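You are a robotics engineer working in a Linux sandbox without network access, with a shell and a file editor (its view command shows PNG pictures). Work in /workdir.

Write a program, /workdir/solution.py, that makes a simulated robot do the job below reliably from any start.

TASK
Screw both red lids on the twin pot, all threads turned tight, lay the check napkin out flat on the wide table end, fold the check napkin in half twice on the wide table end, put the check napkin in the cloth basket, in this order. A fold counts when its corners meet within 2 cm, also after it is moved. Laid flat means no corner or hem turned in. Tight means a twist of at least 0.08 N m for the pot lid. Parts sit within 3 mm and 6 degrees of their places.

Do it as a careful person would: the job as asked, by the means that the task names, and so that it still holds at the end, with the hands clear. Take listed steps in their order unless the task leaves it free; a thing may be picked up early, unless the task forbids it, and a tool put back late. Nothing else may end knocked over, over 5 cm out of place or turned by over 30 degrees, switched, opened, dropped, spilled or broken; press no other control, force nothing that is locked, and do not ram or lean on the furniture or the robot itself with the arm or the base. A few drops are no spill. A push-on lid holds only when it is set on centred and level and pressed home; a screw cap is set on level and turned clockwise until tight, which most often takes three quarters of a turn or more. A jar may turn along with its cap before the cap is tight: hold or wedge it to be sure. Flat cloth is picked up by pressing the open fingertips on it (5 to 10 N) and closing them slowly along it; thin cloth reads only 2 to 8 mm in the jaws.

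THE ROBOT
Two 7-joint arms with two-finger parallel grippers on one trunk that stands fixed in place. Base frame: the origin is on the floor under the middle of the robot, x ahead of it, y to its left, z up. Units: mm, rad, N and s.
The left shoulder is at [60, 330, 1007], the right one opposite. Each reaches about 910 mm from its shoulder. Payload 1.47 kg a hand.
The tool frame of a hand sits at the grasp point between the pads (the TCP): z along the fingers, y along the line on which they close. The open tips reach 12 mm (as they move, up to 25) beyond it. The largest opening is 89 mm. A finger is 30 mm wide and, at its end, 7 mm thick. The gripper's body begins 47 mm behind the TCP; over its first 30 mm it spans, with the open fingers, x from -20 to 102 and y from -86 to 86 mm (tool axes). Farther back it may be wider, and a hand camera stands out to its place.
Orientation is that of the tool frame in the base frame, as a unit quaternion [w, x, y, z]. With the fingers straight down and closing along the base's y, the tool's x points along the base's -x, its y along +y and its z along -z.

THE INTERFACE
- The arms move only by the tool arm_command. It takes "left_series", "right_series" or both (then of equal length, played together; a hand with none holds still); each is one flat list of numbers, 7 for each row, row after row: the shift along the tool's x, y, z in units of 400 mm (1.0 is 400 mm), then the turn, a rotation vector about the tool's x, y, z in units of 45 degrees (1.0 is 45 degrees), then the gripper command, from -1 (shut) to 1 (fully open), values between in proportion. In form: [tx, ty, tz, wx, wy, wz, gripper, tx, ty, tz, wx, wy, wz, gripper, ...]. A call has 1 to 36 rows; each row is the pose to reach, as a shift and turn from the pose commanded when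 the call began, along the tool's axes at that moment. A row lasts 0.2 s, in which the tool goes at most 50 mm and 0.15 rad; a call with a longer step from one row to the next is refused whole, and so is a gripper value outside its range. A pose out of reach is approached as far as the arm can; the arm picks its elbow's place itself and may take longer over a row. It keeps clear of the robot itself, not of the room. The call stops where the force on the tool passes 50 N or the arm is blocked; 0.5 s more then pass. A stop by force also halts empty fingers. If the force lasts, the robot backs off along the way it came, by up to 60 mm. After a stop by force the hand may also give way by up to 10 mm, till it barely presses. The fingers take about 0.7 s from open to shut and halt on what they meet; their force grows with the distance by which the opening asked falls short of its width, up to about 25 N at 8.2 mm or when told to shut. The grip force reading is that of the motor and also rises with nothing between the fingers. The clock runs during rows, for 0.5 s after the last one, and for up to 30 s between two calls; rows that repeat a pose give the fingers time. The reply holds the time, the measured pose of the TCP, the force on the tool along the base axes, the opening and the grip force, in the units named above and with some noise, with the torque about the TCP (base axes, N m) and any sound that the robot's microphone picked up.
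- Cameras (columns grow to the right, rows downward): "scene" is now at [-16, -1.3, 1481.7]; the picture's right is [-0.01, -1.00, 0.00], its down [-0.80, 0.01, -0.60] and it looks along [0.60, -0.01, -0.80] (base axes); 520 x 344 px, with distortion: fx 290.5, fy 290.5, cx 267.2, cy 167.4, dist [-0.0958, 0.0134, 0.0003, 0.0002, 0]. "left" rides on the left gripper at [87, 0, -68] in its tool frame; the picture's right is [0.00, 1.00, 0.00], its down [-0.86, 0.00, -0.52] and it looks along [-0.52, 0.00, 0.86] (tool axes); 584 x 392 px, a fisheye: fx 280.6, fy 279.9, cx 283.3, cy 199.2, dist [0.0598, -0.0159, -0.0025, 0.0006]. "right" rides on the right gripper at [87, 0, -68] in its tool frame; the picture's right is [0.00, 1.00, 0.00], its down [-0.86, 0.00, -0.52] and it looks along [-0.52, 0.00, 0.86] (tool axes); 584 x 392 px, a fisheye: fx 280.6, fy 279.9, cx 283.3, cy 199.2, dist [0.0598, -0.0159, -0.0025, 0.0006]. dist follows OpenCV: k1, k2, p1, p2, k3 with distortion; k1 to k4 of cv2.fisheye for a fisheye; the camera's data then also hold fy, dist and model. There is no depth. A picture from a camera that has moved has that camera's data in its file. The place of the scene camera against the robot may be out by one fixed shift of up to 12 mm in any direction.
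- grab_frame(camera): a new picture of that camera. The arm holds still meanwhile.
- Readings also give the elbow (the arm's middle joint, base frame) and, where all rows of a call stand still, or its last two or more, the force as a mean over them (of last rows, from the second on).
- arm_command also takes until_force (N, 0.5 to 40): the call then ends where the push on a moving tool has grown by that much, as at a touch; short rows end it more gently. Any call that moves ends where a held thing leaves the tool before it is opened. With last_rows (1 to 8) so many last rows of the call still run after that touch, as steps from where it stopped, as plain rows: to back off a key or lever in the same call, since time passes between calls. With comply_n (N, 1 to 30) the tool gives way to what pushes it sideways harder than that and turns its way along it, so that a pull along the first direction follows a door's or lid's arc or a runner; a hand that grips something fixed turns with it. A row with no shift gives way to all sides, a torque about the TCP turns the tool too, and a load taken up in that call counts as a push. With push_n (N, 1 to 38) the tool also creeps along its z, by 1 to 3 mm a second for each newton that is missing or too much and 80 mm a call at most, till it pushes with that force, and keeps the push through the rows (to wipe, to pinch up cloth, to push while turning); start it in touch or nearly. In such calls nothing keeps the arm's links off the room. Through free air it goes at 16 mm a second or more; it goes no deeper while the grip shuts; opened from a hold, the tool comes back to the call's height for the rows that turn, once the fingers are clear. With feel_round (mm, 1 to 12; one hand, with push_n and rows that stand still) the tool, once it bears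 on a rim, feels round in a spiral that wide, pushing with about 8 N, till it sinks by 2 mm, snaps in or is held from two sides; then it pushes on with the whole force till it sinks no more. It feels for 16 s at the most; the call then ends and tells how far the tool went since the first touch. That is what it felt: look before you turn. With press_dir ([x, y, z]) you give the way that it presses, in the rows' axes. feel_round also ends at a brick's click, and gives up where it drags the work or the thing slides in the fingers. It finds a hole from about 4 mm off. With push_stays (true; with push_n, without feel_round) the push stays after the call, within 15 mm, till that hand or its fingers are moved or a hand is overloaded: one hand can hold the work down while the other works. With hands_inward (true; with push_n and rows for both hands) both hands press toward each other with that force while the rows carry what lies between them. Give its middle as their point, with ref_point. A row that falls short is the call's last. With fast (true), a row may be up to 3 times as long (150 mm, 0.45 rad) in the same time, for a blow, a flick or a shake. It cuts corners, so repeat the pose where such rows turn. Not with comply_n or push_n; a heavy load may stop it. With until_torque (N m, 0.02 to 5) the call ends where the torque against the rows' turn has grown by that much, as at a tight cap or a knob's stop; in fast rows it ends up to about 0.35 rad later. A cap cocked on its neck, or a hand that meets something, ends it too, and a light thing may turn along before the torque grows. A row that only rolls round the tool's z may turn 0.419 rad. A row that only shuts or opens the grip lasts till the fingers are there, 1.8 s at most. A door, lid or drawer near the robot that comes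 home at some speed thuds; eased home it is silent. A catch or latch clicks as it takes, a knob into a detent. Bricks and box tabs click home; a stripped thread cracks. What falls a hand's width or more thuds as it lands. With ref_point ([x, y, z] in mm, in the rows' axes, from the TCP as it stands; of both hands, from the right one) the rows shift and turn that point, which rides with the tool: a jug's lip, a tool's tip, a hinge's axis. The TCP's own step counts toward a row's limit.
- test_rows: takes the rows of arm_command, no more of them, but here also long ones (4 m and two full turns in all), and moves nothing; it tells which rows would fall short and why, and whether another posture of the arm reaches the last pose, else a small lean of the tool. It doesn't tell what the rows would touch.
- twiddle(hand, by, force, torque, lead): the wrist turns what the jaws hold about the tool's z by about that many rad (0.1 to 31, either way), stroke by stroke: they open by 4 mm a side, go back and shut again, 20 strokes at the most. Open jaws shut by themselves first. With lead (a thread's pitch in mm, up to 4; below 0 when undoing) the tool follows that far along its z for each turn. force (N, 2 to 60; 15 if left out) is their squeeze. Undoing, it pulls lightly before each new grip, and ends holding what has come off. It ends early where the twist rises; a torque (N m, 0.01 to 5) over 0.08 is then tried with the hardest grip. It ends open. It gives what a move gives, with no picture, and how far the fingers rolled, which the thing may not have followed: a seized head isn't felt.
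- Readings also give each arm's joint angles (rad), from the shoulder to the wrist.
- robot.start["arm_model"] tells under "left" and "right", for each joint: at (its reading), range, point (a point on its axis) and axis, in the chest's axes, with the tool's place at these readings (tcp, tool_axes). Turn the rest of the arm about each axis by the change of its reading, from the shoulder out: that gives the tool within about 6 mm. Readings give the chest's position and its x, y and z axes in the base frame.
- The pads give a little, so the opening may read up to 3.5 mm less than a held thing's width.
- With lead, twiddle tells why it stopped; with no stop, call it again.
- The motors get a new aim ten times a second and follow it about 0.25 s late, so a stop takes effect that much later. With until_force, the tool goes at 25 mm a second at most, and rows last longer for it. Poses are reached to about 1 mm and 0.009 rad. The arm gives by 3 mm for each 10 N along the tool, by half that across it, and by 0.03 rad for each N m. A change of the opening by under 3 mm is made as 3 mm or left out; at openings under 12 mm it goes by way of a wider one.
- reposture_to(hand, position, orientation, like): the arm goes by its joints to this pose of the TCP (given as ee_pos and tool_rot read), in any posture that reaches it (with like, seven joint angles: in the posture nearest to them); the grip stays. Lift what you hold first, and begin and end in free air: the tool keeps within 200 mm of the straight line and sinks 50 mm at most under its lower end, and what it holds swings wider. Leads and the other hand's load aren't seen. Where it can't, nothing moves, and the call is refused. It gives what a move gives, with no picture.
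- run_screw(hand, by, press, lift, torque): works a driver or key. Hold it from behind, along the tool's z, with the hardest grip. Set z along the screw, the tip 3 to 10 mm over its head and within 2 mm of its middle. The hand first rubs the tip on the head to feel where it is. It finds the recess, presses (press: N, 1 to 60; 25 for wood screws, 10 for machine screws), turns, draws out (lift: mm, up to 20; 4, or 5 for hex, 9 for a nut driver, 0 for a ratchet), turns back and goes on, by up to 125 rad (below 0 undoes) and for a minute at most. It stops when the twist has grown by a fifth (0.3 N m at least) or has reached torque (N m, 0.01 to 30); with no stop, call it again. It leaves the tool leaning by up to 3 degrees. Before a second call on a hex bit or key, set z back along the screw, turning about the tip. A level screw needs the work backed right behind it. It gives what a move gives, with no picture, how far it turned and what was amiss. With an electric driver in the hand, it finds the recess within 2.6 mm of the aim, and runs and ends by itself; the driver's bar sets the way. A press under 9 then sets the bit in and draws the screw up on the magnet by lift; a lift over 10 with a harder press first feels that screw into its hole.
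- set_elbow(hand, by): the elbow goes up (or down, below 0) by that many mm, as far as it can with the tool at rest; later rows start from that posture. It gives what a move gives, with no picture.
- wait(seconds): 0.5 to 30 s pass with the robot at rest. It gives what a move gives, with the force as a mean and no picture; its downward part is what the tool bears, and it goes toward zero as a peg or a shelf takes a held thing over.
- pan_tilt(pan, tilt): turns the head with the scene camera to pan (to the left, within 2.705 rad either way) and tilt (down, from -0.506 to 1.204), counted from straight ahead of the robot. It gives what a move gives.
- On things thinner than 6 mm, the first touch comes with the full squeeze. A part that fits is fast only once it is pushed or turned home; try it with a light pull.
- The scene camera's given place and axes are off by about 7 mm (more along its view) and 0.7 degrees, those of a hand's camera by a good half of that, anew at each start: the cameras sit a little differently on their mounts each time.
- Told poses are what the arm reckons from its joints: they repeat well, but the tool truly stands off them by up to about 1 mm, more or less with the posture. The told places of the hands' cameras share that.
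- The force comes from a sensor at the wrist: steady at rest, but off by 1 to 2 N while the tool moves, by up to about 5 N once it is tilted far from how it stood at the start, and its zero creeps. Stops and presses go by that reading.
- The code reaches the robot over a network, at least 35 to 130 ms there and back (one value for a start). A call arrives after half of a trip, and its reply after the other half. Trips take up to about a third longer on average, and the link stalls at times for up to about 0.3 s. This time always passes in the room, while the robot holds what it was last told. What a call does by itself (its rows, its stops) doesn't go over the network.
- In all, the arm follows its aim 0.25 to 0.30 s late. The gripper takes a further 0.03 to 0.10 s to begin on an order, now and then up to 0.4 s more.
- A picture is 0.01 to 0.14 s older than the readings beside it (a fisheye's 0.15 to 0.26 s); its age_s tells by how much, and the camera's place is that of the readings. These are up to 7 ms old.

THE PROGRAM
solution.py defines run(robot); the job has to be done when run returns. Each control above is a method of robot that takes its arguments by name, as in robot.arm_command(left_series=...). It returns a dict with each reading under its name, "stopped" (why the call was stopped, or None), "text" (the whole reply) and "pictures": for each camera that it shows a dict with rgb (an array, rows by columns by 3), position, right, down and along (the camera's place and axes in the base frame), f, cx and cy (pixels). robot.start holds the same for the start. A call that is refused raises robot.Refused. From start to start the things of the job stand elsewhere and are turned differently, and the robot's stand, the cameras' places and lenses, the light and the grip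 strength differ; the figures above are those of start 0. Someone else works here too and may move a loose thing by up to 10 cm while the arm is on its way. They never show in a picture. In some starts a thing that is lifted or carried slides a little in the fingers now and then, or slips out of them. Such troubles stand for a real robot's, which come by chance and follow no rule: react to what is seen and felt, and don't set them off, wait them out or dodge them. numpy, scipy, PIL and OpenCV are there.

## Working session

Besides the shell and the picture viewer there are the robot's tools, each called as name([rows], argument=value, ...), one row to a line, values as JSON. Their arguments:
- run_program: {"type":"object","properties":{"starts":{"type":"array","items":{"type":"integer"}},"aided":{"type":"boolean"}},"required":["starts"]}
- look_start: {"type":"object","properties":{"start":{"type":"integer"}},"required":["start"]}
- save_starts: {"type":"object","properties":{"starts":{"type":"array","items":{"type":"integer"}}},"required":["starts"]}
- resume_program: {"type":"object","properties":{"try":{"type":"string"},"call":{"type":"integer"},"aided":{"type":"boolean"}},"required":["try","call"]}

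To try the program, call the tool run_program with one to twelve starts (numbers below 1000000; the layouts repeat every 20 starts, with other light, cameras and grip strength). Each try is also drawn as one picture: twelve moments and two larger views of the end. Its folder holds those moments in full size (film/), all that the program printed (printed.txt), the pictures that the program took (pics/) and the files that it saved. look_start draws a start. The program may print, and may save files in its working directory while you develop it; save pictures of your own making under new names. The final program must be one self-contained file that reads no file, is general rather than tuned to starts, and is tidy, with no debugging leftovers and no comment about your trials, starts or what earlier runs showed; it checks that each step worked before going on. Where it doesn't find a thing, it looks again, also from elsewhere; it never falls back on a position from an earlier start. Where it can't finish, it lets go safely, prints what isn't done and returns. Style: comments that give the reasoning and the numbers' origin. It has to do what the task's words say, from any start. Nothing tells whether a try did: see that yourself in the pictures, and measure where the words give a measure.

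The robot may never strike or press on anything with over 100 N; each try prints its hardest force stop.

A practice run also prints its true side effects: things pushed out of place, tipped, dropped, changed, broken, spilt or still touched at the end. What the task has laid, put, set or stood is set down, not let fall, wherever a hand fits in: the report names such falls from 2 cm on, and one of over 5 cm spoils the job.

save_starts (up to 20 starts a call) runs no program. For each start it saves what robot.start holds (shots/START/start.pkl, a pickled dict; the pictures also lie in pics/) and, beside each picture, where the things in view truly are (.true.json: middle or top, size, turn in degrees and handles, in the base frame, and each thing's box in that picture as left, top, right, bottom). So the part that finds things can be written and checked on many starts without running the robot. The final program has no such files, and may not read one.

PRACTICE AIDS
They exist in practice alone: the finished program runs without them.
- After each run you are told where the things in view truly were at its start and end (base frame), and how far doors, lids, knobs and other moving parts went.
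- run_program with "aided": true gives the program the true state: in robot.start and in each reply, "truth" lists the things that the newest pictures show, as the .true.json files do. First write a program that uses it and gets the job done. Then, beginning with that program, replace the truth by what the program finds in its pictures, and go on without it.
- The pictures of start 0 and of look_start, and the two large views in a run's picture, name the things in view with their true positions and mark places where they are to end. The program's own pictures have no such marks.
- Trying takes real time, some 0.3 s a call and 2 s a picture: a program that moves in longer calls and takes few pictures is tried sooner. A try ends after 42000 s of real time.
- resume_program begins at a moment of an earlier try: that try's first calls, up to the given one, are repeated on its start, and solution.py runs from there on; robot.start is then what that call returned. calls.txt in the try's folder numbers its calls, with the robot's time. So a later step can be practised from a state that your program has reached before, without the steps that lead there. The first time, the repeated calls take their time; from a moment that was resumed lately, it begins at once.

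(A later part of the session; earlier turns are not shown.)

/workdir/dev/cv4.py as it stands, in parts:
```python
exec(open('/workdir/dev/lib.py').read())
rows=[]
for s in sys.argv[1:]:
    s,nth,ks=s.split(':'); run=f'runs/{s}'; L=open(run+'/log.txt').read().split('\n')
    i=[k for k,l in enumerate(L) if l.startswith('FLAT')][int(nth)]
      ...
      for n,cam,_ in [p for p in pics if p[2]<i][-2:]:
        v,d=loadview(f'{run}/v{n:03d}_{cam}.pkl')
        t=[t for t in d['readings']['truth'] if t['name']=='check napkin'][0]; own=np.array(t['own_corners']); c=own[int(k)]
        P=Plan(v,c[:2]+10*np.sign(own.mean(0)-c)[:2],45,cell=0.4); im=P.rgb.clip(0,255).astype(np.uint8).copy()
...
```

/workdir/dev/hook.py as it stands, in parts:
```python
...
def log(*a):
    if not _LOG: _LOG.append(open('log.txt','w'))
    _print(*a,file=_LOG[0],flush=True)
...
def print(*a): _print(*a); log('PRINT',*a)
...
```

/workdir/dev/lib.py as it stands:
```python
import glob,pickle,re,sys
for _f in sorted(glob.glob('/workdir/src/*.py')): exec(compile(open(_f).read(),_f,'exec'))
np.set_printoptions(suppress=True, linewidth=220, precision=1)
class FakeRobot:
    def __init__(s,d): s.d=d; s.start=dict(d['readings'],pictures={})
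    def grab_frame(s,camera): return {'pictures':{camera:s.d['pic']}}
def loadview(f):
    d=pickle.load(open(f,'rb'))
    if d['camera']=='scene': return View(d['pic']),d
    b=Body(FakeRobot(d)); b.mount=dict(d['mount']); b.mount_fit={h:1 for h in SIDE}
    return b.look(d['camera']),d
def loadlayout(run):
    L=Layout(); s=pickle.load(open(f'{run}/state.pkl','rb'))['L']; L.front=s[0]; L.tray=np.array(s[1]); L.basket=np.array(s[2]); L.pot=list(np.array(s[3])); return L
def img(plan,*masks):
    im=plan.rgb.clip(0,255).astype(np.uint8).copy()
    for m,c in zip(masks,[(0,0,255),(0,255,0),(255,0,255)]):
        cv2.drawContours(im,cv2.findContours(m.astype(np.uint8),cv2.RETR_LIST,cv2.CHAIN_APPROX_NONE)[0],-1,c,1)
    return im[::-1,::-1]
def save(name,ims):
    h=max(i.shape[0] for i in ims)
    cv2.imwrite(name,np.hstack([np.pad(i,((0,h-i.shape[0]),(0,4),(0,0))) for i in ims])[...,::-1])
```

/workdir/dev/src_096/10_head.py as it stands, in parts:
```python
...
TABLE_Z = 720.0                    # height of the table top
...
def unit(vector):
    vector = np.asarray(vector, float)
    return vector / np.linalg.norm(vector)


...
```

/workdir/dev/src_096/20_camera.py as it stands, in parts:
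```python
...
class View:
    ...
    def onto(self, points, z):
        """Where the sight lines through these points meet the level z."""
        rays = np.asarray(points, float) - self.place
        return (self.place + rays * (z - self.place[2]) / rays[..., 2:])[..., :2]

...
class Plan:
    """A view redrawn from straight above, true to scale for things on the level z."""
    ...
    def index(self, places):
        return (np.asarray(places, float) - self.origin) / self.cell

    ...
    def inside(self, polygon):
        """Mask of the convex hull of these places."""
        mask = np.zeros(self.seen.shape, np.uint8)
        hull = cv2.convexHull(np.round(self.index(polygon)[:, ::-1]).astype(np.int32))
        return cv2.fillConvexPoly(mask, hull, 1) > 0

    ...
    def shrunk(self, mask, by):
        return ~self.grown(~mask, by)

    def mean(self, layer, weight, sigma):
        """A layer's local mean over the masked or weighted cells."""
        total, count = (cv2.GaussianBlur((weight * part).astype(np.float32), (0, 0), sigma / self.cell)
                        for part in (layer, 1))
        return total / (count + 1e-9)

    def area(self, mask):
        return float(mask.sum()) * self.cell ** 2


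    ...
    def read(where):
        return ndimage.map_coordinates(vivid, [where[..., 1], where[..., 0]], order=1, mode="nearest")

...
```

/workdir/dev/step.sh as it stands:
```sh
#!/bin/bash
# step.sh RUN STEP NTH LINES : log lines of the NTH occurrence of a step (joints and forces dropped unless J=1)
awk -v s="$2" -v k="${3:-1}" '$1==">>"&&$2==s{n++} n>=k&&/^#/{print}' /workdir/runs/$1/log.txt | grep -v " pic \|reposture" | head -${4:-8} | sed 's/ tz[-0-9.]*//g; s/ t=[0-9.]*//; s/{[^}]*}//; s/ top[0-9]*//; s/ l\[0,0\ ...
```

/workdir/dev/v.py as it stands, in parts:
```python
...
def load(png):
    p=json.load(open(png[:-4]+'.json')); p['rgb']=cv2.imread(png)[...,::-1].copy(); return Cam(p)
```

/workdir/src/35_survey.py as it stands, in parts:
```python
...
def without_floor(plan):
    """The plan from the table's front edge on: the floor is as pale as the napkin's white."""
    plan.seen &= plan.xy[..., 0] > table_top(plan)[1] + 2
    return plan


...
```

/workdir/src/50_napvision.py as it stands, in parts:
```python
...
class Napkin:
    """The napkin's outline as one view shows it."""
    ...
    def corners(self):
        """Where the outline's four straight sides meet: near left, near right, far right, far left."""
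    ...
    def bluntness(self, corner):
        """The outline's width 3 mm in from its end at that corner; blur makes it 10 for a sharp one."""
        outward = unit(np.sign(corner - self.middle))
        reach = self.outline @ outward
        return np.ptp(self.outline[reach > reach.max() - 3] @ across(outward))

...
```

View /tmp/c3.png

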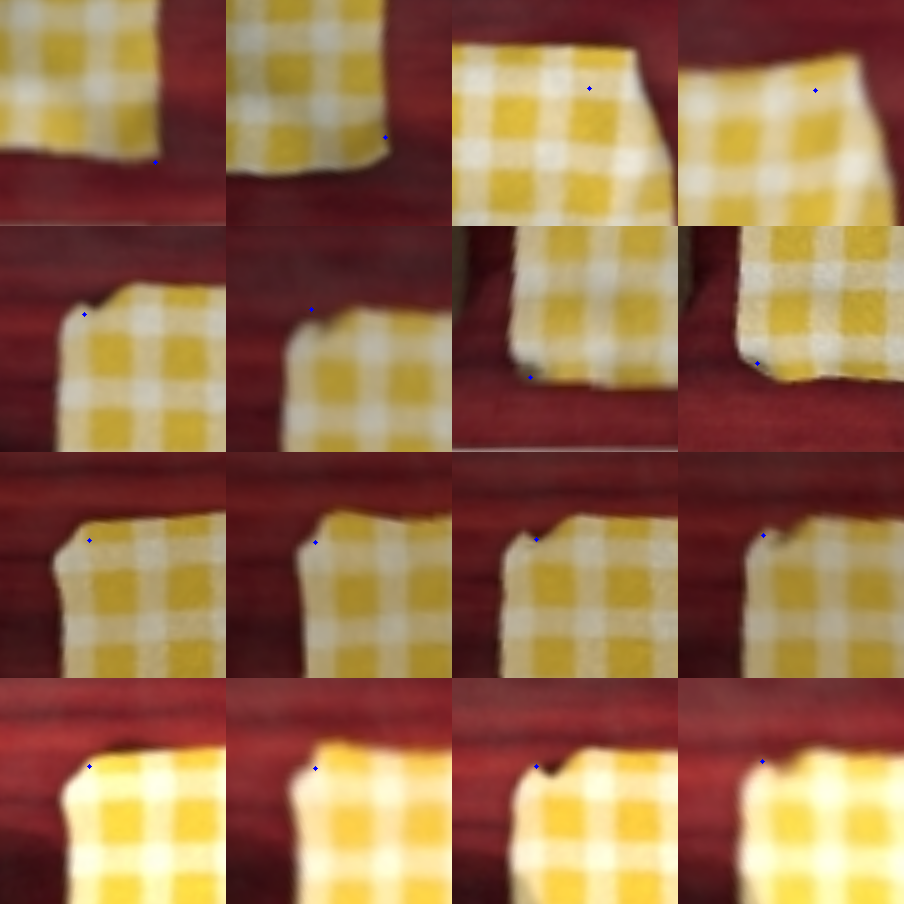

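```bash
cd /workdir; cat > dev/cv5.py <<'E'
exec(open('/workdir/dev/lib.py').read())
rows=[]
for s in sys.argv[1:]:
    s,nth,k=s.split(':'); run=f'runs/{s}'; L=open(run+'/log.txt').read().split('\n')
    i=[j for j,l in enumerate(L) if l.startswith('>> draw_out')][int(nth)]
    pics=[(int(l.split()[0][1:]),l.split()[2],j) for j,l in enumerate(L) if ' pic ' in l]
    ims=[]
    for n,cam,_ in [p for p in pics if p[2]<i][-1:]+[p for p in pics if p[2]>i][:1]:
        v,d=loadview(f'{run}/v{n:03d}_{cam}.pkl')
        t=[t for t in d['readings']['truth'] if t['name']=='check napkin'][0]; own=np.array(t['own_corners']); c=own[int(k)]
        P=Plan(v,c[:2]+20*np.sign(own.mean(0)-c)[:2],50,cell=0.45); im=P.rgb.clip(0,255).astype(np.uint8).copy()
        j=P.index(v.onto(c,722)); cv2.circle(im,(int(j[1]),int(j[0])),2,(0,0,255),-1)
        ims.append(im[::-1,::-1])
    rows.append(np.hstack(ims))
while len(rows)%2: rows.append(rows[0]*0)
cv2.imwrite('/tmp/c3.png',np.vstack([np.hstack(rows[i:i+2]) for i in range(0,len(rows),2)])[...,::-1])
E
python3 dev/cv5.py 098_start172:0:3 098_start172:0:2 098_start175:0:3 098_start177:0:3 098_start179:0:3 098_start180:0:3 098_start182:0:3 098_start181:0:3; for s in 177 182; do dev/step.sh 098_start$s lay_back 1 11 | sed -E 's/ y[0-9]+ l\[[^]]*\]//g' | cut -c1-170; done
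```

```text
#39 L[742,217,279] op2.0 R[744,-157,278] op2.0 | [[742,229,1000],[732,-176,984],[719,-188,770],[723,213,794]] o0.14
#40 L[420,217,19] y90 op2.0 R[420,-157,19] y76 op2.0 | [[420,229,741],[406,-176,728],[650,-190,721],[618,219,721]] o0.8
#41 L[421,217,19] y90 op45.5 R[421,-157,19] y76 op45.9 | [[397,205,653],[416,-175,669],[646,-189,721],[618,219,721]] o0.8
#42 L[411,217,80] y90 op45.5 R[411,-157,79] op45.9 | [[403,205,651],[419,-175,669],[646,-189,721],[618,219,721]] o0.79
#43 R[493,31,302] op88.8 L[351,440,240] y180 op88.8 | [[404,205,651],[418,-175,669],[646,-189,721],[618,219,721]] o0.79
#45 L[609,166,44] y180 op32.3 R[629,-129,45] y180 op31.7 
#46 L[606.7,165.7,5.5] y180 op32.3 R[628.7,-128.2,5.7] y180 op31.7 
#47 L[702.9,177.0,0.8] y180 op32.3 R[703.7,-118.9,2.2] y180 op32.0 | [[449,239,721],[443,-161,727],[720,-180,721],[713,229,721]] o0.98
#48 L[702,177,46] y180 op32.3 R[703,-120,49] y180 op31.7 | [[448,239,721],[443,-161,727],[718,-180,721],[715,228,721]] o0.98
#49 R[491,30,302] op88.8 L[351,442,242] y180 op88.8 
#51 R[603,10,307] op88.8 L[351,440,240] y180 op88.8 
#53 L[643,250,277] y90 op1.7 R[643,-124,277] y87 op2.0 | [[643,268,1014],[634,-143,984],[631,-158,766],[622,239,763]] o0.11
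#54 L[319,250,22] y90 op1.7 R[320,-124,20] y87 op2.0 | [[320,267,758],[311,-142,728],[550,-158,721],[549,245,721]] o0.88
#55 L[319,250,22] y90 op46.5 R[320,-124,20] y87 op45.9 | [[299,259,687],[312,-140,677],[548,-158,721],[549,245,721]] o0.85
#56 L[309,251,82] y90 op46.5 R[310,-123,80] y87 op45.9 | [[303,259,685],[318,-140,676],[548,-158,721],[549,245,721]] o0.85
#57 R[392,63,302] op88.8 L[350,439,241] y180 op88.8 | [[303,259,685],[316,-140,676],[548,-158,721],[549,245,721]] o0.85
#59 L[530,191,44] y180 op31.7 R[530,-98,44] y180 op32.3 
#60 L[530.3,192.5,5.1] y180 op31.7 R[528.8,-99.6,5.8] y180 op32.3 
#61 L[604.5,211.3,0.3] y180 op31.7 R[604.0,-85.2,1.8] y180 op32.7 | [[350,271,721],[349,-131,727],[623,-145,721],[620,263,721]] o0.99
#62 L[604,212,47] y180 op31.7 R[604,-86,48] y180 op32.3 | [[351,271,721],[349,-131,727],[622,-144,721],[620,263,721]] o0.99
#63 R[395,63,303] op88.8 L[350,439,241] y180 op88.8 
#65 L[544,69,319] y180 op88.8 R[351,-441,241] op88.8 
```

View /tmp/c3.png

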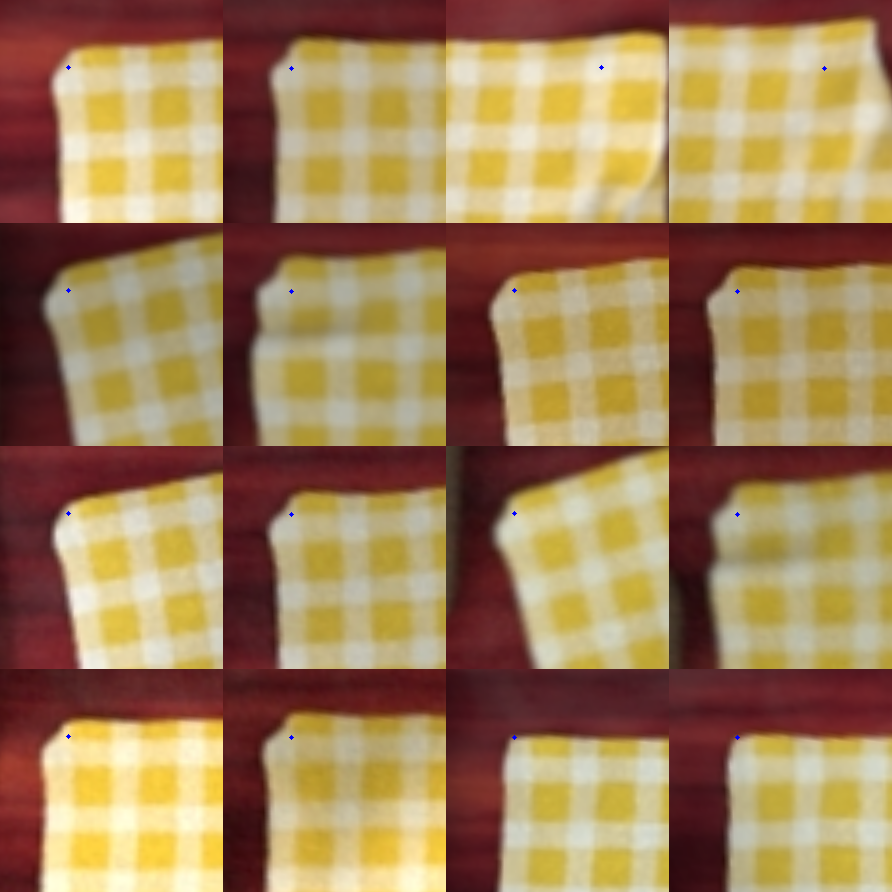

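```bash
cd /workdir; F=1 dev/step.sh 098_start177 iron 1 6 | cut -c1-230; cat > dev/i3.py <<'E'
exec(open('/workdir/dev/lib.py').read())
rows=[]
def lack(n,k,R=45):
    C=n.corners(); P=n.plan
    m=P.shrunk(P.inside(C),1.5)&~n.mask&(np.linalg.norm(P.xy-C[k],axis=-1)<R)&P.seen
    return P.area(m)
for pre in sys.argv[1:]:
  for f in sorted(glob.glob(f'/workdir/runs/{pre}*/log.txt')):
    run=f[:-8]; L=open(f).read().split('\n'); pics=[]
    for l in L:
        if ' pic ' in l: pics.append((int(l.split()[0][1:]),l.split()[2]))
        if l.startswith('FLAT') and ' c3:' in l:
            vs=[loadview(f'{run}/v{n:03d}_{cam}.pkl') for n,cam in pics[-2:]]
            t=[t for t in vs[1][1]['readings']['truth'] if t['name']=='check napkin'][0]; own=np.array(t['own_corners'])
            N=[Napkin(without_floor(Plan(v,own.mean(0),(220,330),TABLE_Z+2))) for v,_ in vs]
            C=[n.corners() for n in N]
            for k,(c,i,z) in enumerate(re.findall(r'c(\d):in(-?\d+)z(-?\d+)',l)):
                r=[]
                for j in ((0,1) if k<2 else (1,0)):
                    out=unit(np.sign(C[j][k]-N[j].middle))
                    r+=[N[j].bluntness(C[j][k]),C[j][k]@out-(N[j].outline@out).max(),lack(N[j],k)]
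                rows.append([int(run.split('start')[1]),pics[-1][0],k,int(c),int(i),int(z),*r])
np.save('/tmp/i3.npy',rows)
E
python3 dev/i3.py 094 095 096 098; python3 - <<'E'
import numpy as np
np.set_printoptions(suppress=True,precision=0,linewidth=200)
R=np.load('/tmp/i3.npy'); print(len(R))
def show(n,m):
    print(n,m.sum(),'blunt',np.percentile(R[m,6],[5,50,95,100]),'gapmean',np.percentile(R[m][:,[7,10]].mean(1),[0,5,50,95,100]),'lack across',np.percentile(R[m,8],[0,5,50,95,100]),'over',np.percentile(R[m,11],[0,5,50,95,100]))
i,z=R[:,4],R[:,5]
show('flat',(z<=2)&(i<=3)&(R[:,6]<21)); show('tent',(z<=1)&(i>=4)&(R[:,6]>=21)); show('notch',(z<=5)&(i>=5)&(R[:,6]<18)&(R[:,3]==3)); show('mild up',(z>=5)&(i<=4))
print(R[(i>=9)&(R[:,3]!=3)|(i>=14)|(z>=5)&(i>=6)&(R[:,0]>165)].astype(int))
E
```

```text
#55 L[719,225,48] y135 op0.0 F[-0.4,0.0,-0.2] R[469,-141,44] y134 op0.0 F[0.0,-0.4,0.4] | [[448,239,721],[443,-161,727],[718,-180,721],[715,228,721]] o0.98
#56 L[720.0,226.4,10.4] y135 op0.0 F[0.0,0.1,-0.1] R[470.8,-140.6,6.2] y135 op0.0 F[0.0,-0.3,0.1] 
#57 L[710.4,216.9,3.5] y135 op0.0 F[-0.1,0.2,0.3] R[469.8,-140.8,2.7] y135 op0.0 F[0.1,-0.2,0.3] | [[448,239,721],[443,-161,729],[718,-180,721],[712,223,721]] o0.98
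#58 L[723.4,229.6,0.9] y135 op0.0 F[-1.3,-1.2,5.9] R[466.1,-147.4,1.4] y135 op0.0 F[1.0,1.2,5.2] | [[455,245,721],[442,-168,731],[718,-172,721],[725,234,721]] o0.99
#59 L[722,231,47] y135 op0.0 F[-0.5,-0.3,0.3] R[464,-149,48] y135 op0.0 F[0.1,-0.4,0.2] | [[456,246,721],[443,-164,727],[718,-170,721],[724,235,725]] o0.98
#60 R[604,11,307] y180 l[6,4] op88.8 F[0.2,-0.3,0.2] L[350,439,238] y180 op88.8 F[-0.2,-0.1,-0.1] 
792
flat 403 blunt [10. 13. 18. 20.] gapmean [-3. -0.  3.  7.  9.] lack across [  0.   0.  14. 114. 241.] over [  0.   0.  15. 137. 257.]
tent 36 blunt [21. 25. 30. 33.] gapmean [ 5.  6.  8. 11. 12.] lack across [ 10.  16.  66. 174. 180.] over [ 32.  42. 154. 314. 363.]
notch 36 blunt [13. 14. 16. 17.] gapmean [ 6.  6.  8. 10. 12.] lack across [ 43.  50. 108. 161. 240.] over [ 60.  95. 164. 236. 307.]
mild up 155 blunt [10. 11. 13. 14.] gapmean [-6. -2. -0.  4.  7.] lack across [  0.   0.   0.  48. 294.] over [  0.   0.   0.  73. 221.]
[[139 229   3   1  10   1  18   9 234  21  12 410]
 [139 256   3   1   9   3  14  10 278  16  10 310]
 [140 179   2   2  16   1  12   8 412  15  11 494]
 [140 189   2   2  17   1  14   7 296  15   8 307]
 [141 159   3   3  21   1  12  11 240  25  13 307]
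 [146 214   2   2  16   1  15  11 335  12  12 479]
 [146 223   2   2  15   1  14  10 251  14  10 359]
 [151 190   3   3  18   1  25  10 180  28  11 248]
 [151 199   3   3  16   1  32   9  92  29  10  98]
 [151 208   3   3  17   1  29   8  86  29   9  90]
 [151 222   3   3  16   1  29   8  51  28   9  79]
 [154 542   3   3  14  11  16   9 302  14  11 456]
 [154 551   3   3  16  11  16   8 311  16  10 492]
 [154 560   3   3  16  11  15   8 284  16  10 419]
 [154 569   3   3  16  11  15   7 251  16  10 413]
 [165 211   1   1  10  12  18   0   0  22   4  24]
 [165 220   1   1  10  11  16   2   1  22   5  35]
 [166 140   0   3  10  10  18   3   7  22   5  31]
 [166 156   0   3   8   7  22   4  13  24   4  27]
 [166 165   0   3  10   7  25   6  28  25   6  42]
 [166 174   0   3  10   7  21   4  37  25   7  42]
 [166 183   0   3   8   7  21   5  29  26   6  31]
 [166 192   0   3  11   7  19   5  42  24   6  50]
 [166 265   0   3   8   8  14   2  15  12   3  25]
 [166 275   0   3   6   8  12   1   0  14   2   4]
 [168 335   2   3   9  10  15   8 276  22  10 299]
 [168 344   2   3   7  10  15   6 127  22   8 150]
 [168 353   2   3   7  10  14   4  43  22   7 110]
 [172  65   1   1  15  21  12   5  42  15  11 251]
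 [172  65   2   2  24   1  14   6 179  14  13 417]
 [172  74   1   1  10  17  11   1   0  14   6 103]
 [172  74   2   2  24   1  14   6 202  15  13 383]
 [172  74   3   3  12   5  13   8 115  12  10 180]
 [173  90   0   3  10  10  14   5  25  15   6  45]
 [173  99   0   3   9  10  15   4  23  16   6  36]
 [175  60   3   3  15   1  25  10 175  25  13 363]
 [177  63   3   3   9   5  12   8 133  12   9 191]
 [177  72   3   3   8   5  12   7 106  12   9 175]
 [180  64   3   3  15   1  25  10 174  25  12 318]
 [182  77   3   3   7   5  12   8 143  12   8 160]
 [182  86   3   3   7   5  12   7 104  14   8 140]
 [183  80   0   3   8  10  15   3  16  18   6  48]]
```

```bash
cd /workdir && wc -l src/* && cat src/10_head* src/20_camera* src/30_body*
```

```text
   69 src/10_head.py
  188 src/20_camera.py
  255 src/30_body.py
  107 src/35_survey.py
  137 src/40_lidvision.py
  162 src/45_lids.py
  158 src/50_napvision.py
  389 src/60_spread.py
  152 src/70_fold.py
   77 src/80_basket.py
   66 src/90_main.py
 1760 total
"""Screw the lids on the twin pot, then spread, fold and put away the check napkin.

Lengths are mm, angles degrees unless named otherwise; places are in the base frame.
"""
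from contextlib import suppress
from copy import copy
from dataclasses import dataclass, replace
from itertools import combinations, product

import cv2
import numpy as np
from scipy import ndimage
from scipy.optimize import least_squares
from scipy.spatial.transform import Rotation

# Sizes of the furniture and the things, as measured. Their places are always looked for.
TABLE_Z = 720.0                    # height of the table top
TABLE_DEPTH = 360.0                # of the wide table end, front to back
TRAY_FLOOR, TRAY_HEIGHT = 4.0, 12.0
LID_RADIUS, LID_HEIGHT = 29.0, 14.0
RIM_RADIUS = 24.4                  # middle of the thin rim of a pot's neck
RIM_Z = TABLE_Z + TRAY_FLOOR + 70.0
NECK_SPACING = 82.0
BASKET_SIZE, BASKET_HEIGHT, BASKET_FLOOR = np.array([260.0, 200.0]), 35.0, 4.0
LONG, SHORT = 410.0, 273.0         # the napkin's hems
CHECK = 30.3                       # its pattern's period
MIDDLE_OFF_WHITE = 6.1             # from the middle of a white stripe to the napkin's
DIAGONAL = float(np.hypot(LONG, SHORT))

# The robot.
SIDE = {"left": 1, "right": -1}    # sign of y on that hand's side
OTHER = {"left": "right", "right": "left"}
OPEN = 89.0
TIP = 25.0                         # shut fingertips lie this far past the TCP
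FINGER_WIDTH, FINGER_THICKNESS = 30.0, 7.0


class Setback(Exception):
    """A step did not work; the caller looks again and retries."""


def unit(vector):
    vector = np.asarray(vector, float)
    return vector / np.linalg.norm(vector)


def heading(angle):
    """Level unit vector(s) at that angle from the base's x."""
    angle = np.radians(angle)
    return np.stack([np.cos(angle), np.sin(angle)], -1)


def bearing(vector):
    return float(np.degrees(np.arctan2(vector[1], vector[0])))


def across(vector):
    """The level vector a quarter turn to the left."""
    return np.array([-vector[1], vector[0]])


def distance(a, b):
    return float(np.linalg.norm(np.subtract(a, b)))


def above(place, height):
    """The point that high over the table top."""
    return np.array([place[0], place[1], TABLE_Z + height])


# ---------------------------------------------------------------- cameras

# A hand camera's nominal mount in the tool frame: its place, and its right, down and along.
MOUNT_PLACE = np.array([87.0, 0.0, -68.0])
MOUNT_PITCH = 31.2
MOUNT_AXES = Rotation.from_euler("y", -MOUNT_PITCH, degrees=True).apply([[0, 1, 0], [-1, 0, 0], [0, 0, 1]])


class View:
    """A picture with its lens and the camera's place."""

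    def __init__(self, picture, place=None, axes=None):
        self.rgb = picture["rgb"]
        self.place = np.array(picture["position"] if place is None else place, float)
        self.axes = np.array([picture[k] for k in ("right", "down", "along")] if axes is None else axes, float)
        self.focal = np.array([picture["f"], picture.get("fy", picture["f"])])
        self.centre = np.array([picture["cx"], picture["cy"]])
        self.dist = np.array(picture["dist"], float)
        self.fisheye = picture["model"] == "fisheye"
        # Pixels that show the room. The fisheye goes dark 310 px from its centre.
        rows, columns = np.indices(self.rgb.shape[:2])
        self.clear = (np.hypot(columns - self.centre[0], rows - self.centre[1]) < 310).astype(np.uint8)

    def project(self, points):
        x, y, z = np.moveaxis((np.asarray(points, float) - self.place) @ self.axes.T, -1, 0)
        k = self.dist
        if self.fisheye:
            radius = np.hypot(x, y) + 1e-9
            angle = np.arctan2(radius, z)
            scale = angle * np.polyval([k[3], k[2], k[1], k[0], 1], angle ** 2) / radius
            u, v = x * scale, y * scale
        else:
            x, y = x / np.maximum(z, 1e-3), y / np.maximum(z, 1e-3)
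            r2 = x * x + y * y
            scale = np.polyval([k[4], k[1], k[0], 1], r2)
            u = x * scale + 2 * k[2] * x * y + k[3] * (r2 + 2 * x * x)
            v = y * scale + 2 * k[3] * x * y + k[2] * (r2 + 2 * y * y)
        return np.stack([u, v], -1) * self.focal + self.centre

    def sample(self, points):
        """Colours at a 2-D array of points, and whether each of them is in sight."""
        pixels = np.clip(self.project(points), -1e4, 1e4).astype(np.float32)
        rgb = cv2.remap(self.rgb.astype(np.float32), pixels, None, cv2.INTER_LINEAR)
        return rgb, cv2.remap(self.clear, pixels, None, cv2.INTER_NEAREST) > 0

    def onto(self, points, z):
        """Where the sight lines through these points meet the level z."""
        rays = np.asarray(points, float) - self.place
        return (self.place + rays * (z - self.place[2]) / rays[..., 2:])[..., :2]

    def turned(self, axes):
        """The same view in other axes, given as rows."""
        view = copy(self)
        view.place, view.axes = axes @ self.place, self.axes @ axes.T
        return view


def wall_axes(toward):
    """Up, left and back: in these axes a sheet that hangs across that direction lies level."""
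    return np.array([[0, 0, 1], [*across(toward), 0], [*-toward, 0]])


class Plan:
    """A view redrawn from straight above, true to scale for things on the level z."""

    def __init__(self, view, centre, half, z=TABLE_Z + 2, cell=1.0):
        self.view, self.z, self.cell = view, z, cell
        half = np.broadcast_to(half, 2)
        self.origin = np.asarray(centre[:2], float) - half
        self.xy = self.origin + cell * np.moveaxis(np.indices((2 * half / cell).astype(int) + 1), 0, -1)
        self.rgb, self.seen = view.sample(np.dstack([self.xy, np.full(self.xy.shape[:2], z)]))
        # Log ratios to green depend little on light and shade, and a camera's cast shifts them
        # by under 0.08. (redness, blueness): table (1.0, 0.1), tray (-0.7, -0.4), basket
        # (0.2, -0.4), napkin from white (0, -0.1) to yellow (0.15, -0.9). The 4 tames dark noise.
        logs = np.log(cv2.GaussianBlur(self.rgb, (0, 0), 0.8) + 4)
        self.redness, self.blueness = logs[..., 0] - logs[..., 1], logs[..., 2] - logs[..., 1]

    def index(self, places):
        return (np.asarray(places, float) - self.origin) / self.cell

    def at(self, layer, places):
        """A layer's values at these places; zero off the plan."""
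        return ndimage.map_coordinates(layer.astype(np.float32), np.moveaxis(self.index(places), -1, 0), order=1)

    def inside(self, polygon):
        """Mask of the convex hull of these places."""
        mask = np.zeros(self.seen.shape, np.uint8)
        hull = cv2.convexHull(np.round(self.index(polygon)[:, ::-1]).astype(np.int32))
        return cv2.fillConvexPoly(mask, hull, 1) > 0

    def disc(self, diameter):
        size = 2 * int(diameter / self.cell / 2) + 1
        return cv2.getStructuringElement(cv2.MORPH_ELLIPSE, (size, size))

    def opened(self, mask, diameter):
        return cv2.morphologyEx(mask.astype(np.uint8), cv2.MORPH_OPEN, self.disc(diameter)) > 0

    def closed(self, mask, diameter):
        return cv2.morphologyEx(mask.astype(np.uint8), cv2.MORPH_CLOSE, self.disc(diameter)) > 0

    def grown(self, mask, by):
        return cv2.dilate(mask.astype(np.uint8), self.disc(2 * by)) > 0

    def shrunk(self, mask, by):
        return ~self.grown(~mask, by)

    def mean(self, layer, weight, sigma):
        """A layer's local mean over the masked or weighted cells."""
        total, count = (cv2.GaussianBlur((weight * part).astype(np.float32), (0, 0), sigma / self.cell)
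                        for part in (layer, 1))
        return total / (count + 1e-9)

    def area(self, mask):
        return float(mask.sum()) * self.cell ** 2


def best_patch(mask, weight=None):
    """The connected part of a mask that holds the most weight (or area)."""
    labels, count = ndimage.label(mask)
    if not count:
        return mask
    return labels == 1 + np.argmax(ndimage.sum(mask if weight is None else weight, labels, range(1, count + 1)))


def mounted_view(picture, error):
    """A hand camera's view in the tool frame; error is its mount's shift (mm) and turn (rad)."""
    return View(picture, MOUNT_PLACE + error[:3], Rotation.from_rotvec(error[3:]).apply(MOUNT_AXES))


def finger_outline(opening):
    """Points on the open fingers' silhouette, the edges' directions and a point inside (tool frame).

    The four edges of a finger: its end, the end and the rear side of its pad, and its back."""
    face = opening / 2 + 1.3       # the pad's rounded border lies this far behind its face
    edges = [((15, face + 2, 11), (15, face + 5, 11), 4),
             ((12, face + 0.25, 12), (-10, face + 0.25, 12), 10),
             ((-15, face - 0.15, 8), (-15, face - 0.15, -14), 10),
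             ((15, face + 7.5, 10), (15, face + 7.5, -1), 7)]
    rows = [np.array([point, unit(np.subtract(end, start)), (0, face + 2, 0)]) * [1, side, 1]
            for side in (1, -1) for start, end, count in edges for point in np.linspace(start, end, count)]
    return np.moveaxis(np.array(rows), 1, 0)


def find_finger_edges(picture, opening, error, search):
    """Where the fingers' outline shows in a picture: pixels, outward normals and which are good."""
    view = mounted_view(picture, error)
    points, directions, inner = finger_outline(opening)
    pixels = view.project(points)
    normals = (view.project(points + directions) - pixels)[:, ::-1] * [1, -1]
    normals /= np.linalg.norm(normals, axis=1, keepdims=True)
    normals *= np.sign(((pixels - view.project(inner)) * normals).sum(1))[:, None]
    # The fingers are dark and grey; everything behind them is brighter or more colourful.
    rgb = view.rgb.astype(np.float32)
    vivid = ndimage.gaussian_filter(np.sqrt(2 * rgb.max(2) - rgb.min(2)), 0.7)

    def read(where):
        return ndimage.map_coordinates(vivid, [where[..., 1], where[..., 0]], order=1, mode="nearest")

    shifts = np.moveaxis(np.indices((2 * search + 1,) * 2) - search, 0, -1).reshape(-1, 1, 2)
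    for finger in (points[:, 1] > 0, points[:, 1] < 0):
        tried, out = pixels[finger] + shifts, normals[finger]
        score = np.clip(read(tried + 1.5 * out) - read(tried - 1.5 * out), -1, 2)
        score -= 0.15 * np.clip(read(tried - 3 * out) - 8, 0, 9)
        pixels[finger] = tried[score.sum(1).argmax()]
    offsets = np.arange(-3, 3.01, 0.1)
    lines = pixels[:, None] + offsets[:, None] * normals[:, None]
    rise = read(lines + 0.8 * normals[:, None]) ** 2 - read(lines - 0.8 * normals[:, None]) ** 2
    best = rise.argmax(1)
    good = (rise.max(1) > 12) & (best > 0) & (best < len(offsets) - 1)
    return lines[np.arange(len(best)), best], normals, good


def mount_error(picture, opening):
    """How a hand camera really sits, from its own open fingers, and what share of their outline fits.

    Mounts are off by some 4 mm and 0.4 degrees (the weak priors), too much for a lid on its neck."""
    error, points = np.zeros(6), finger_outline(opening)[0]
    for search in (24, 0):
        pixels, normals, good = find_finger_edges(picture, opening, error, search)

        def misfit(guess):
            gaps = ((mounted_view(picture, guess).project(points) - pixels) * normals).sum(1)
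            return np.concatenate([good * gaps, guess[:3] / 4, guess[3:] / 0.005])

        error = least_squares(misfit, error, loss="cauchy", f_scale=0.5 + search / 8,
                              x_scale=[1, 1, 1, 0.005, 0.005, 0.005]).x
    return error, np.mean(good & (np.abs(misfit(error)[:len(good)]) < 0.7))

# ---------------------------------------------------------------- the arms

FINGERS_DOWN = Rotation.from_euler("y", 180, degrees=True)
ROW_SHIFT, ROW_TURN, ROW_ROLL, CALL_ROWS = 45.0, 7.8, 22.0, 36    # a little under the interface's limits
WRIST_BEHIND, WRIST_ASIDE = 247.0, 76.0    # the wrist's centre from the TCP, by the arm model
WRIST_REACH = 625.0                        # the straight arm has 649; the rest keeps the elbow bent


@dataclass(frozen=True)
class Pose:
    """Where a hand's fingertips are, and how it is turned and opened.

    At yaw 180 the jaws close along y and the camera is on the far side; the last joint allows
    about 175 degrees either way of the arm's bearing plus 180, so yaw isn't wrapped. lean is a
    level vector: how many degrees the fingers point that way off straight down."""
    tip: np.ndarray
    yaw: float = 180.0
    lean: tuple = (0.0, 0.0)
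    opening: float = 0.0

    @property
    def rotation(self):
        swing = Rotation.from_rotvec([self.lean[1], -self.lean[0], 0], degrees=True)
        return swing * Rotation.from_euler("z", self.yaw, degrees=True) * FINGERS_DOWN

    @property
    def tcp(self):
        return self.tip - self.rotation.apply([0, 0, TIP])

    def shifted(self, by):
        return replace(self, tip=self.tip + by)

    def toward(self, goal, share):
        def mix(a, b):
            return np.add(a, share * np.subtract(b, a))
        return Pose(mix(self.tip, goal.tip), float(mix(self.yaw, goal.yaw)), mix(self.lean, goal.lean),
                    float(mix(self.opening, goal.opening)))


def drawn_back(opening):
    """By how much open fingertips fall short of TIP: they swing on links of 55 mm."""
    return 55 - np.sqrt(55 ** 2 - (opening / 2 - 9) ** 2)


def shoulder(hand):
    return np.array([60.0, 330.0 * SIDE[hand], 1007.0])


def parked(hand):
    """To the side, out of the other hand's and the head's way."""
    return Pose(above((350, 440 * SIDE[hand]), 240), opening=OPEN)


def arm_bearing(hand, place):
    return bearing(np.subtract(place[:2], shoulder(hand)[:2]))


def within_reach(hand, pose):
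    along = pose.rotation.apply([0, 0, 1])
    offset = pose.tcp - WRIST_BEHIND * along - shoulder(hand)
    aside = np.linalg.norm(np.cross(offset, along)) - WRIST_ASIDE
    return np.hypot(offset @ along, aside) <= WRIST_REACH


def leaning(hand, pose, direction=None):
    """The pose, leant along direction (else away from the shoulder) just enough to be reached."""
    direction = heading(arm_bearing(hand, pose.tip)) if direction is None else np.asarray(direction)
    for extra in range(0, 66, 2):
        leant = replace(pose, lean=np.add(pose.lean, extra * direction))
        if within_reach(hand, leant):
            return leant
    raise Setback("out of the arm's reach")


def jaw_yaw(closing, near):
    """Of the yaws at which the jaws close along that level vector, the one next to near."""
    yaw = bearing(closing) - 90
    return yaw + 180 * round((near - yaw) / 180)


class Body:
    """The robot in terms of fingertip poses, with its latest readings."""

    def __init__(self, robot):
        self.robot = robot
        self.readings = dict(robot.start)
        self.asked = {hand: min(self.opening(hand), OPEN) for hand in SIDE}
        self.mount = {hand: np.zeros(6) for hand in SIDE}
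        self.mount_fit = {hand: 0.0 for hand in SIDE}
        for hand in SIDE:
            if hand in robot.start["pictures"]:
                self.calibrate(hand, robot.start["pictures"][hand])

    def opening(self, hand):
        return self.readings[hand + "_opening"]

    def force(self, hand):
        return np.array(self.readings[hand + "_ft_force"])

    def twist(self, hand):
        """Torque that resists a clockwise turn about the vertical, N m."""
        return self.readings[hand + "_ft_torque"][2]

    def pose(self, hand):
        w, *xyz = self.readings[hand + "_tool_rot"]
        rotation = Rotation.from_quat([*xyz, w])
        along = rotation.apply([0, 0, 1])
        level = max(np.hypot(*along[:2]), 1e-9)
        lean = along[:2] / level * np.degrees(np.arctan2(level, -along[2]))
        tip = np.array(self.readings[hand + "_ee_pos"]) + TIP * along
        yaw = np.degrees((Pose(tip, 0.0, lean).rotation.inv() * rotation).as_rotvec() @ [0, 0, -1])
        # The last joint tells which full turn the yaw is in.
        rough = arm_bearing(hand, tip) + 180 + SIDE[hand] * np.degrees(self.readings[hand + "_joint angles"][6])
        return Pose(tip, yaw + 360 * round((rough - yaw) / 360), lean, self.asked[hand])

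    def move(self, paths, step=ROW_SHIFT, rows=1, rest=0, **options):
        """Take each hand through its list of poses, in step with the other.

        A leg has at least rows rows of at most step mm; rest rows then stand still. Returns whether
        a stop asked for in options came; any other stop is a Setback."""
        last = {hand: self.pose(hand) for hand in paths}
        series = {hand: [] for hand in paths}
        for leg in zip(*paths.values()):
            goals = dict(zip(paths, leg))
            count = max(rows, *(self.rows_needed(last[hand], goals[hand], step) for hand in paths))
            for hand in paths:
                series[hand] += [last[hand].toward(goals[hand], (i + 1) / count) for i in range(count)]
            last = goals
        for hand in paths:
            series[hand] += [last[hand]] * rest
        for first in range(0, len(next(iter(series.values()))), CALL_ROWS):
            parts = {hand: poses[first:first + CALL_ROWS] for hand, poses in series.items()}
            stopped = self.send(parts, options)
            if stopped and "asked" in stopped:
                return True
            if stopped:
                raise Setback(stopped)
        return False

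    @staticmethod
    def rows_needed(start, goal, step):
        shift, tilt = distance(start.tip, goal.tip), distance(start.lean, goal.lean)
        only_rolls = shift == 0 and tilt == 0
        turn = (abs(goal.yaw - start.yaw) + tilt) / (ROW_ROLL if only_rolls else ROW_TURN)
        return int(np.ceil(max(shift / step, turn)))

    def send(self, series, options):
        """One call of arm_command, its rows counted from where the tools stand."""
        arguments = {}
        for hand, poses in series.items():
            start = self.pose(hand)
            back = start.rotation.inv()
            rows = [[*back.apply(pose.tcp - start.tcp) / 400, *(back * pose.rotation).as_rotvec() / (np.pi / 4),
                     np.clip(2 * pose.opening / OPEN - 1, -1, 1)] for pose in poses]
            arguments[hand + "_series"] = np.round(rows, 6).ravel().tolist()
        try:
            reply = self.robot.arm_command(**arguments, **options)
        except self.robot.Refused as refusal:
            raise Setback(str(refusal)) from refusal
        self.readings.update(reply)
        self.asked.update({hand: poses[-1].opening for hand, poses in series.items()})
        if "out of reach" in reply["text"] and not reply["stopped"] and any(
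                distance(self.pose(hand).tip, poses[-1].tip) > 12 for hand, poses in series.items()):
            for hand in series:
                self.straighten(hand)
            return "the arm fell short"
        return reply["stopped"]

    def go(self, hand, *poses, **how):
        return self.move({hand: poses}, **how)

    def grip(self, hands, opening, **how):
        """Change the opening where the hands stand."""
        self.move({hand: [replace(self.pose(hand), opening=opening)] for hand in hands}, **how)

    def way_to(self, hand, goal):
        """Straight up from the table first, then on to the goal."""
        pose = self.pose(hand)
        return [leaning(hand, replace(pose, tip=above(pose.tip, max(pose.tip[2] - TABLE_Z, 110)))), goal]

    def park(self, *hands):
        paths = {hand: self.way_to(hand, parked(hand)) for hand in hands
                 if distance(self.pose(hand).tip, parked(hand).tip) > 20 or self.opening(hand) < OPEN - 2}
        if paths:
            self.move(paths)
        for hand in hands:
            self.straighten(hand)

    def reposture(self, hand, pose, like):
        """Go to a pose in free air by the joints, in the posture nearest to like; if refused, stay."""
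        with suppress(self.robot.Refused):
            self.readings.update(self.robot.reposture_to(
                hand=hand, position=pose.tcp.tolist(), orientation=np.roll(pose.rotation.as_quat(), 1).tolist(),
                like=[float(angle) for angle in like]))

    def straighten(self, hand, limit=0.7):
        """Bring the elbow back over the line from shoulder to hand.

        Row by row the elbow wanders sideways, till the first joint would meet its end."""
        joints, pose = self.readings[hand + "_joint angles"], self.pose(hand)
        if abs(joints[2]) > limit:
            turn = arm_bearing(hand, pose.tip)
            first, last = SIDE[hand] * np.radians([-turn, pose.yaw - turn - 180])
            self.reposture(hand, pose, [first, 0.2, 0.0, joints[3], 0.0, 1.2, last])

    def picture(self, camera):
        return self.robot.grab_frame(camera=camera)["pictures"][camera]

    def calibrate(self, hand, picture):
        """Keep the best fit of the camera's mount; a finger before a dark ground fits badly."""
        if self.mount_fit[hand] < 0.9 and self.opening(hand) > OPEN - 2:
            error, fit = mount_error(picture, self.opening(hand))
            if fit > max(self.mount_fit[hand], 0.5):
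                self.mount[hand], self.mount_fit[hand] = error, fit

    def look(self, hand):
        """The hand camera's view, placed by the calibrated mount, with the fingers masked out."""
        picture = self.picture(hand)
        self.calibrate(hand, picture)
        local = mounted_view(picture, self.mount[hand])
        tool = View(picture).axes.T @ MOUNT_AXES
        view = View(picture, self.readings[hand + "_ee_pos"] + tool @ local.place, local.axes @ tool.T)
        half = self.opening(hand) / 2
        end = TIP + 1 - drawn_back(2 * half)
        for side in (1, -1):
            corners = [(x, side * (half + y), z) for x in (-18, 18)
                       for y, z in ((-1, end), (11, end), (17, end - 16), (-1, -45), (50, -45))]
            cv2.fillConvexPoly(view.clear, cv2.convexHull(local.project(corners).astype(np.int32)), 0)
        return view

    def viewpoint(self, hand, target, height, yaw=180.0, lean=0.0):
        """A pose whose camera is that high over the target and has it in the picture's clear part.

        The fingers hide what lies over 11 degrees below the optical axis, so the target goes 12 above."""
        for extra in range(0, 60, 4):
            pose = Pose(np.zeros(3), yaw, lean * -heading(yaw) + extra * heading(arm_bearing(hand, target)), OPEN)
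            sight = pose.rotation.apply(Rotation.from_euler("y", 12 - MOUNT_PITCH, degrees=True).apply([0, 0, 1]))
            camera = target + sight * height / sight[2]
            pose = pose.shifted(camera - pose.tcp - pose.rotation.apply(MOUNT_PLACE))
            if within_reach(hand, pose):
                return pose
        raise Setback("no viewpoint within reach")

    def look_at(self, hand, target, height, yaw=180.0, lean=0.0, alone=False):
        """A view of the target from a viewpoint; if alone, the other hand parks meanwhile."""
        paths = {hand: self.way_to(hand, self.viewpoint(hand, target, height, yaw, lean))}
        if alone:
            paths[OTHER[hand]] = self.way_to(OTHER[hand], parked(OTHER[hand]))
        # Two rows of rest: the arm lags 0.3 s and the picture another 0.25 s.
        self.move(paths, rest=2)
        view = self.look(hand)
        for moved in paths:
            self.straighten(moved)
        return view
```

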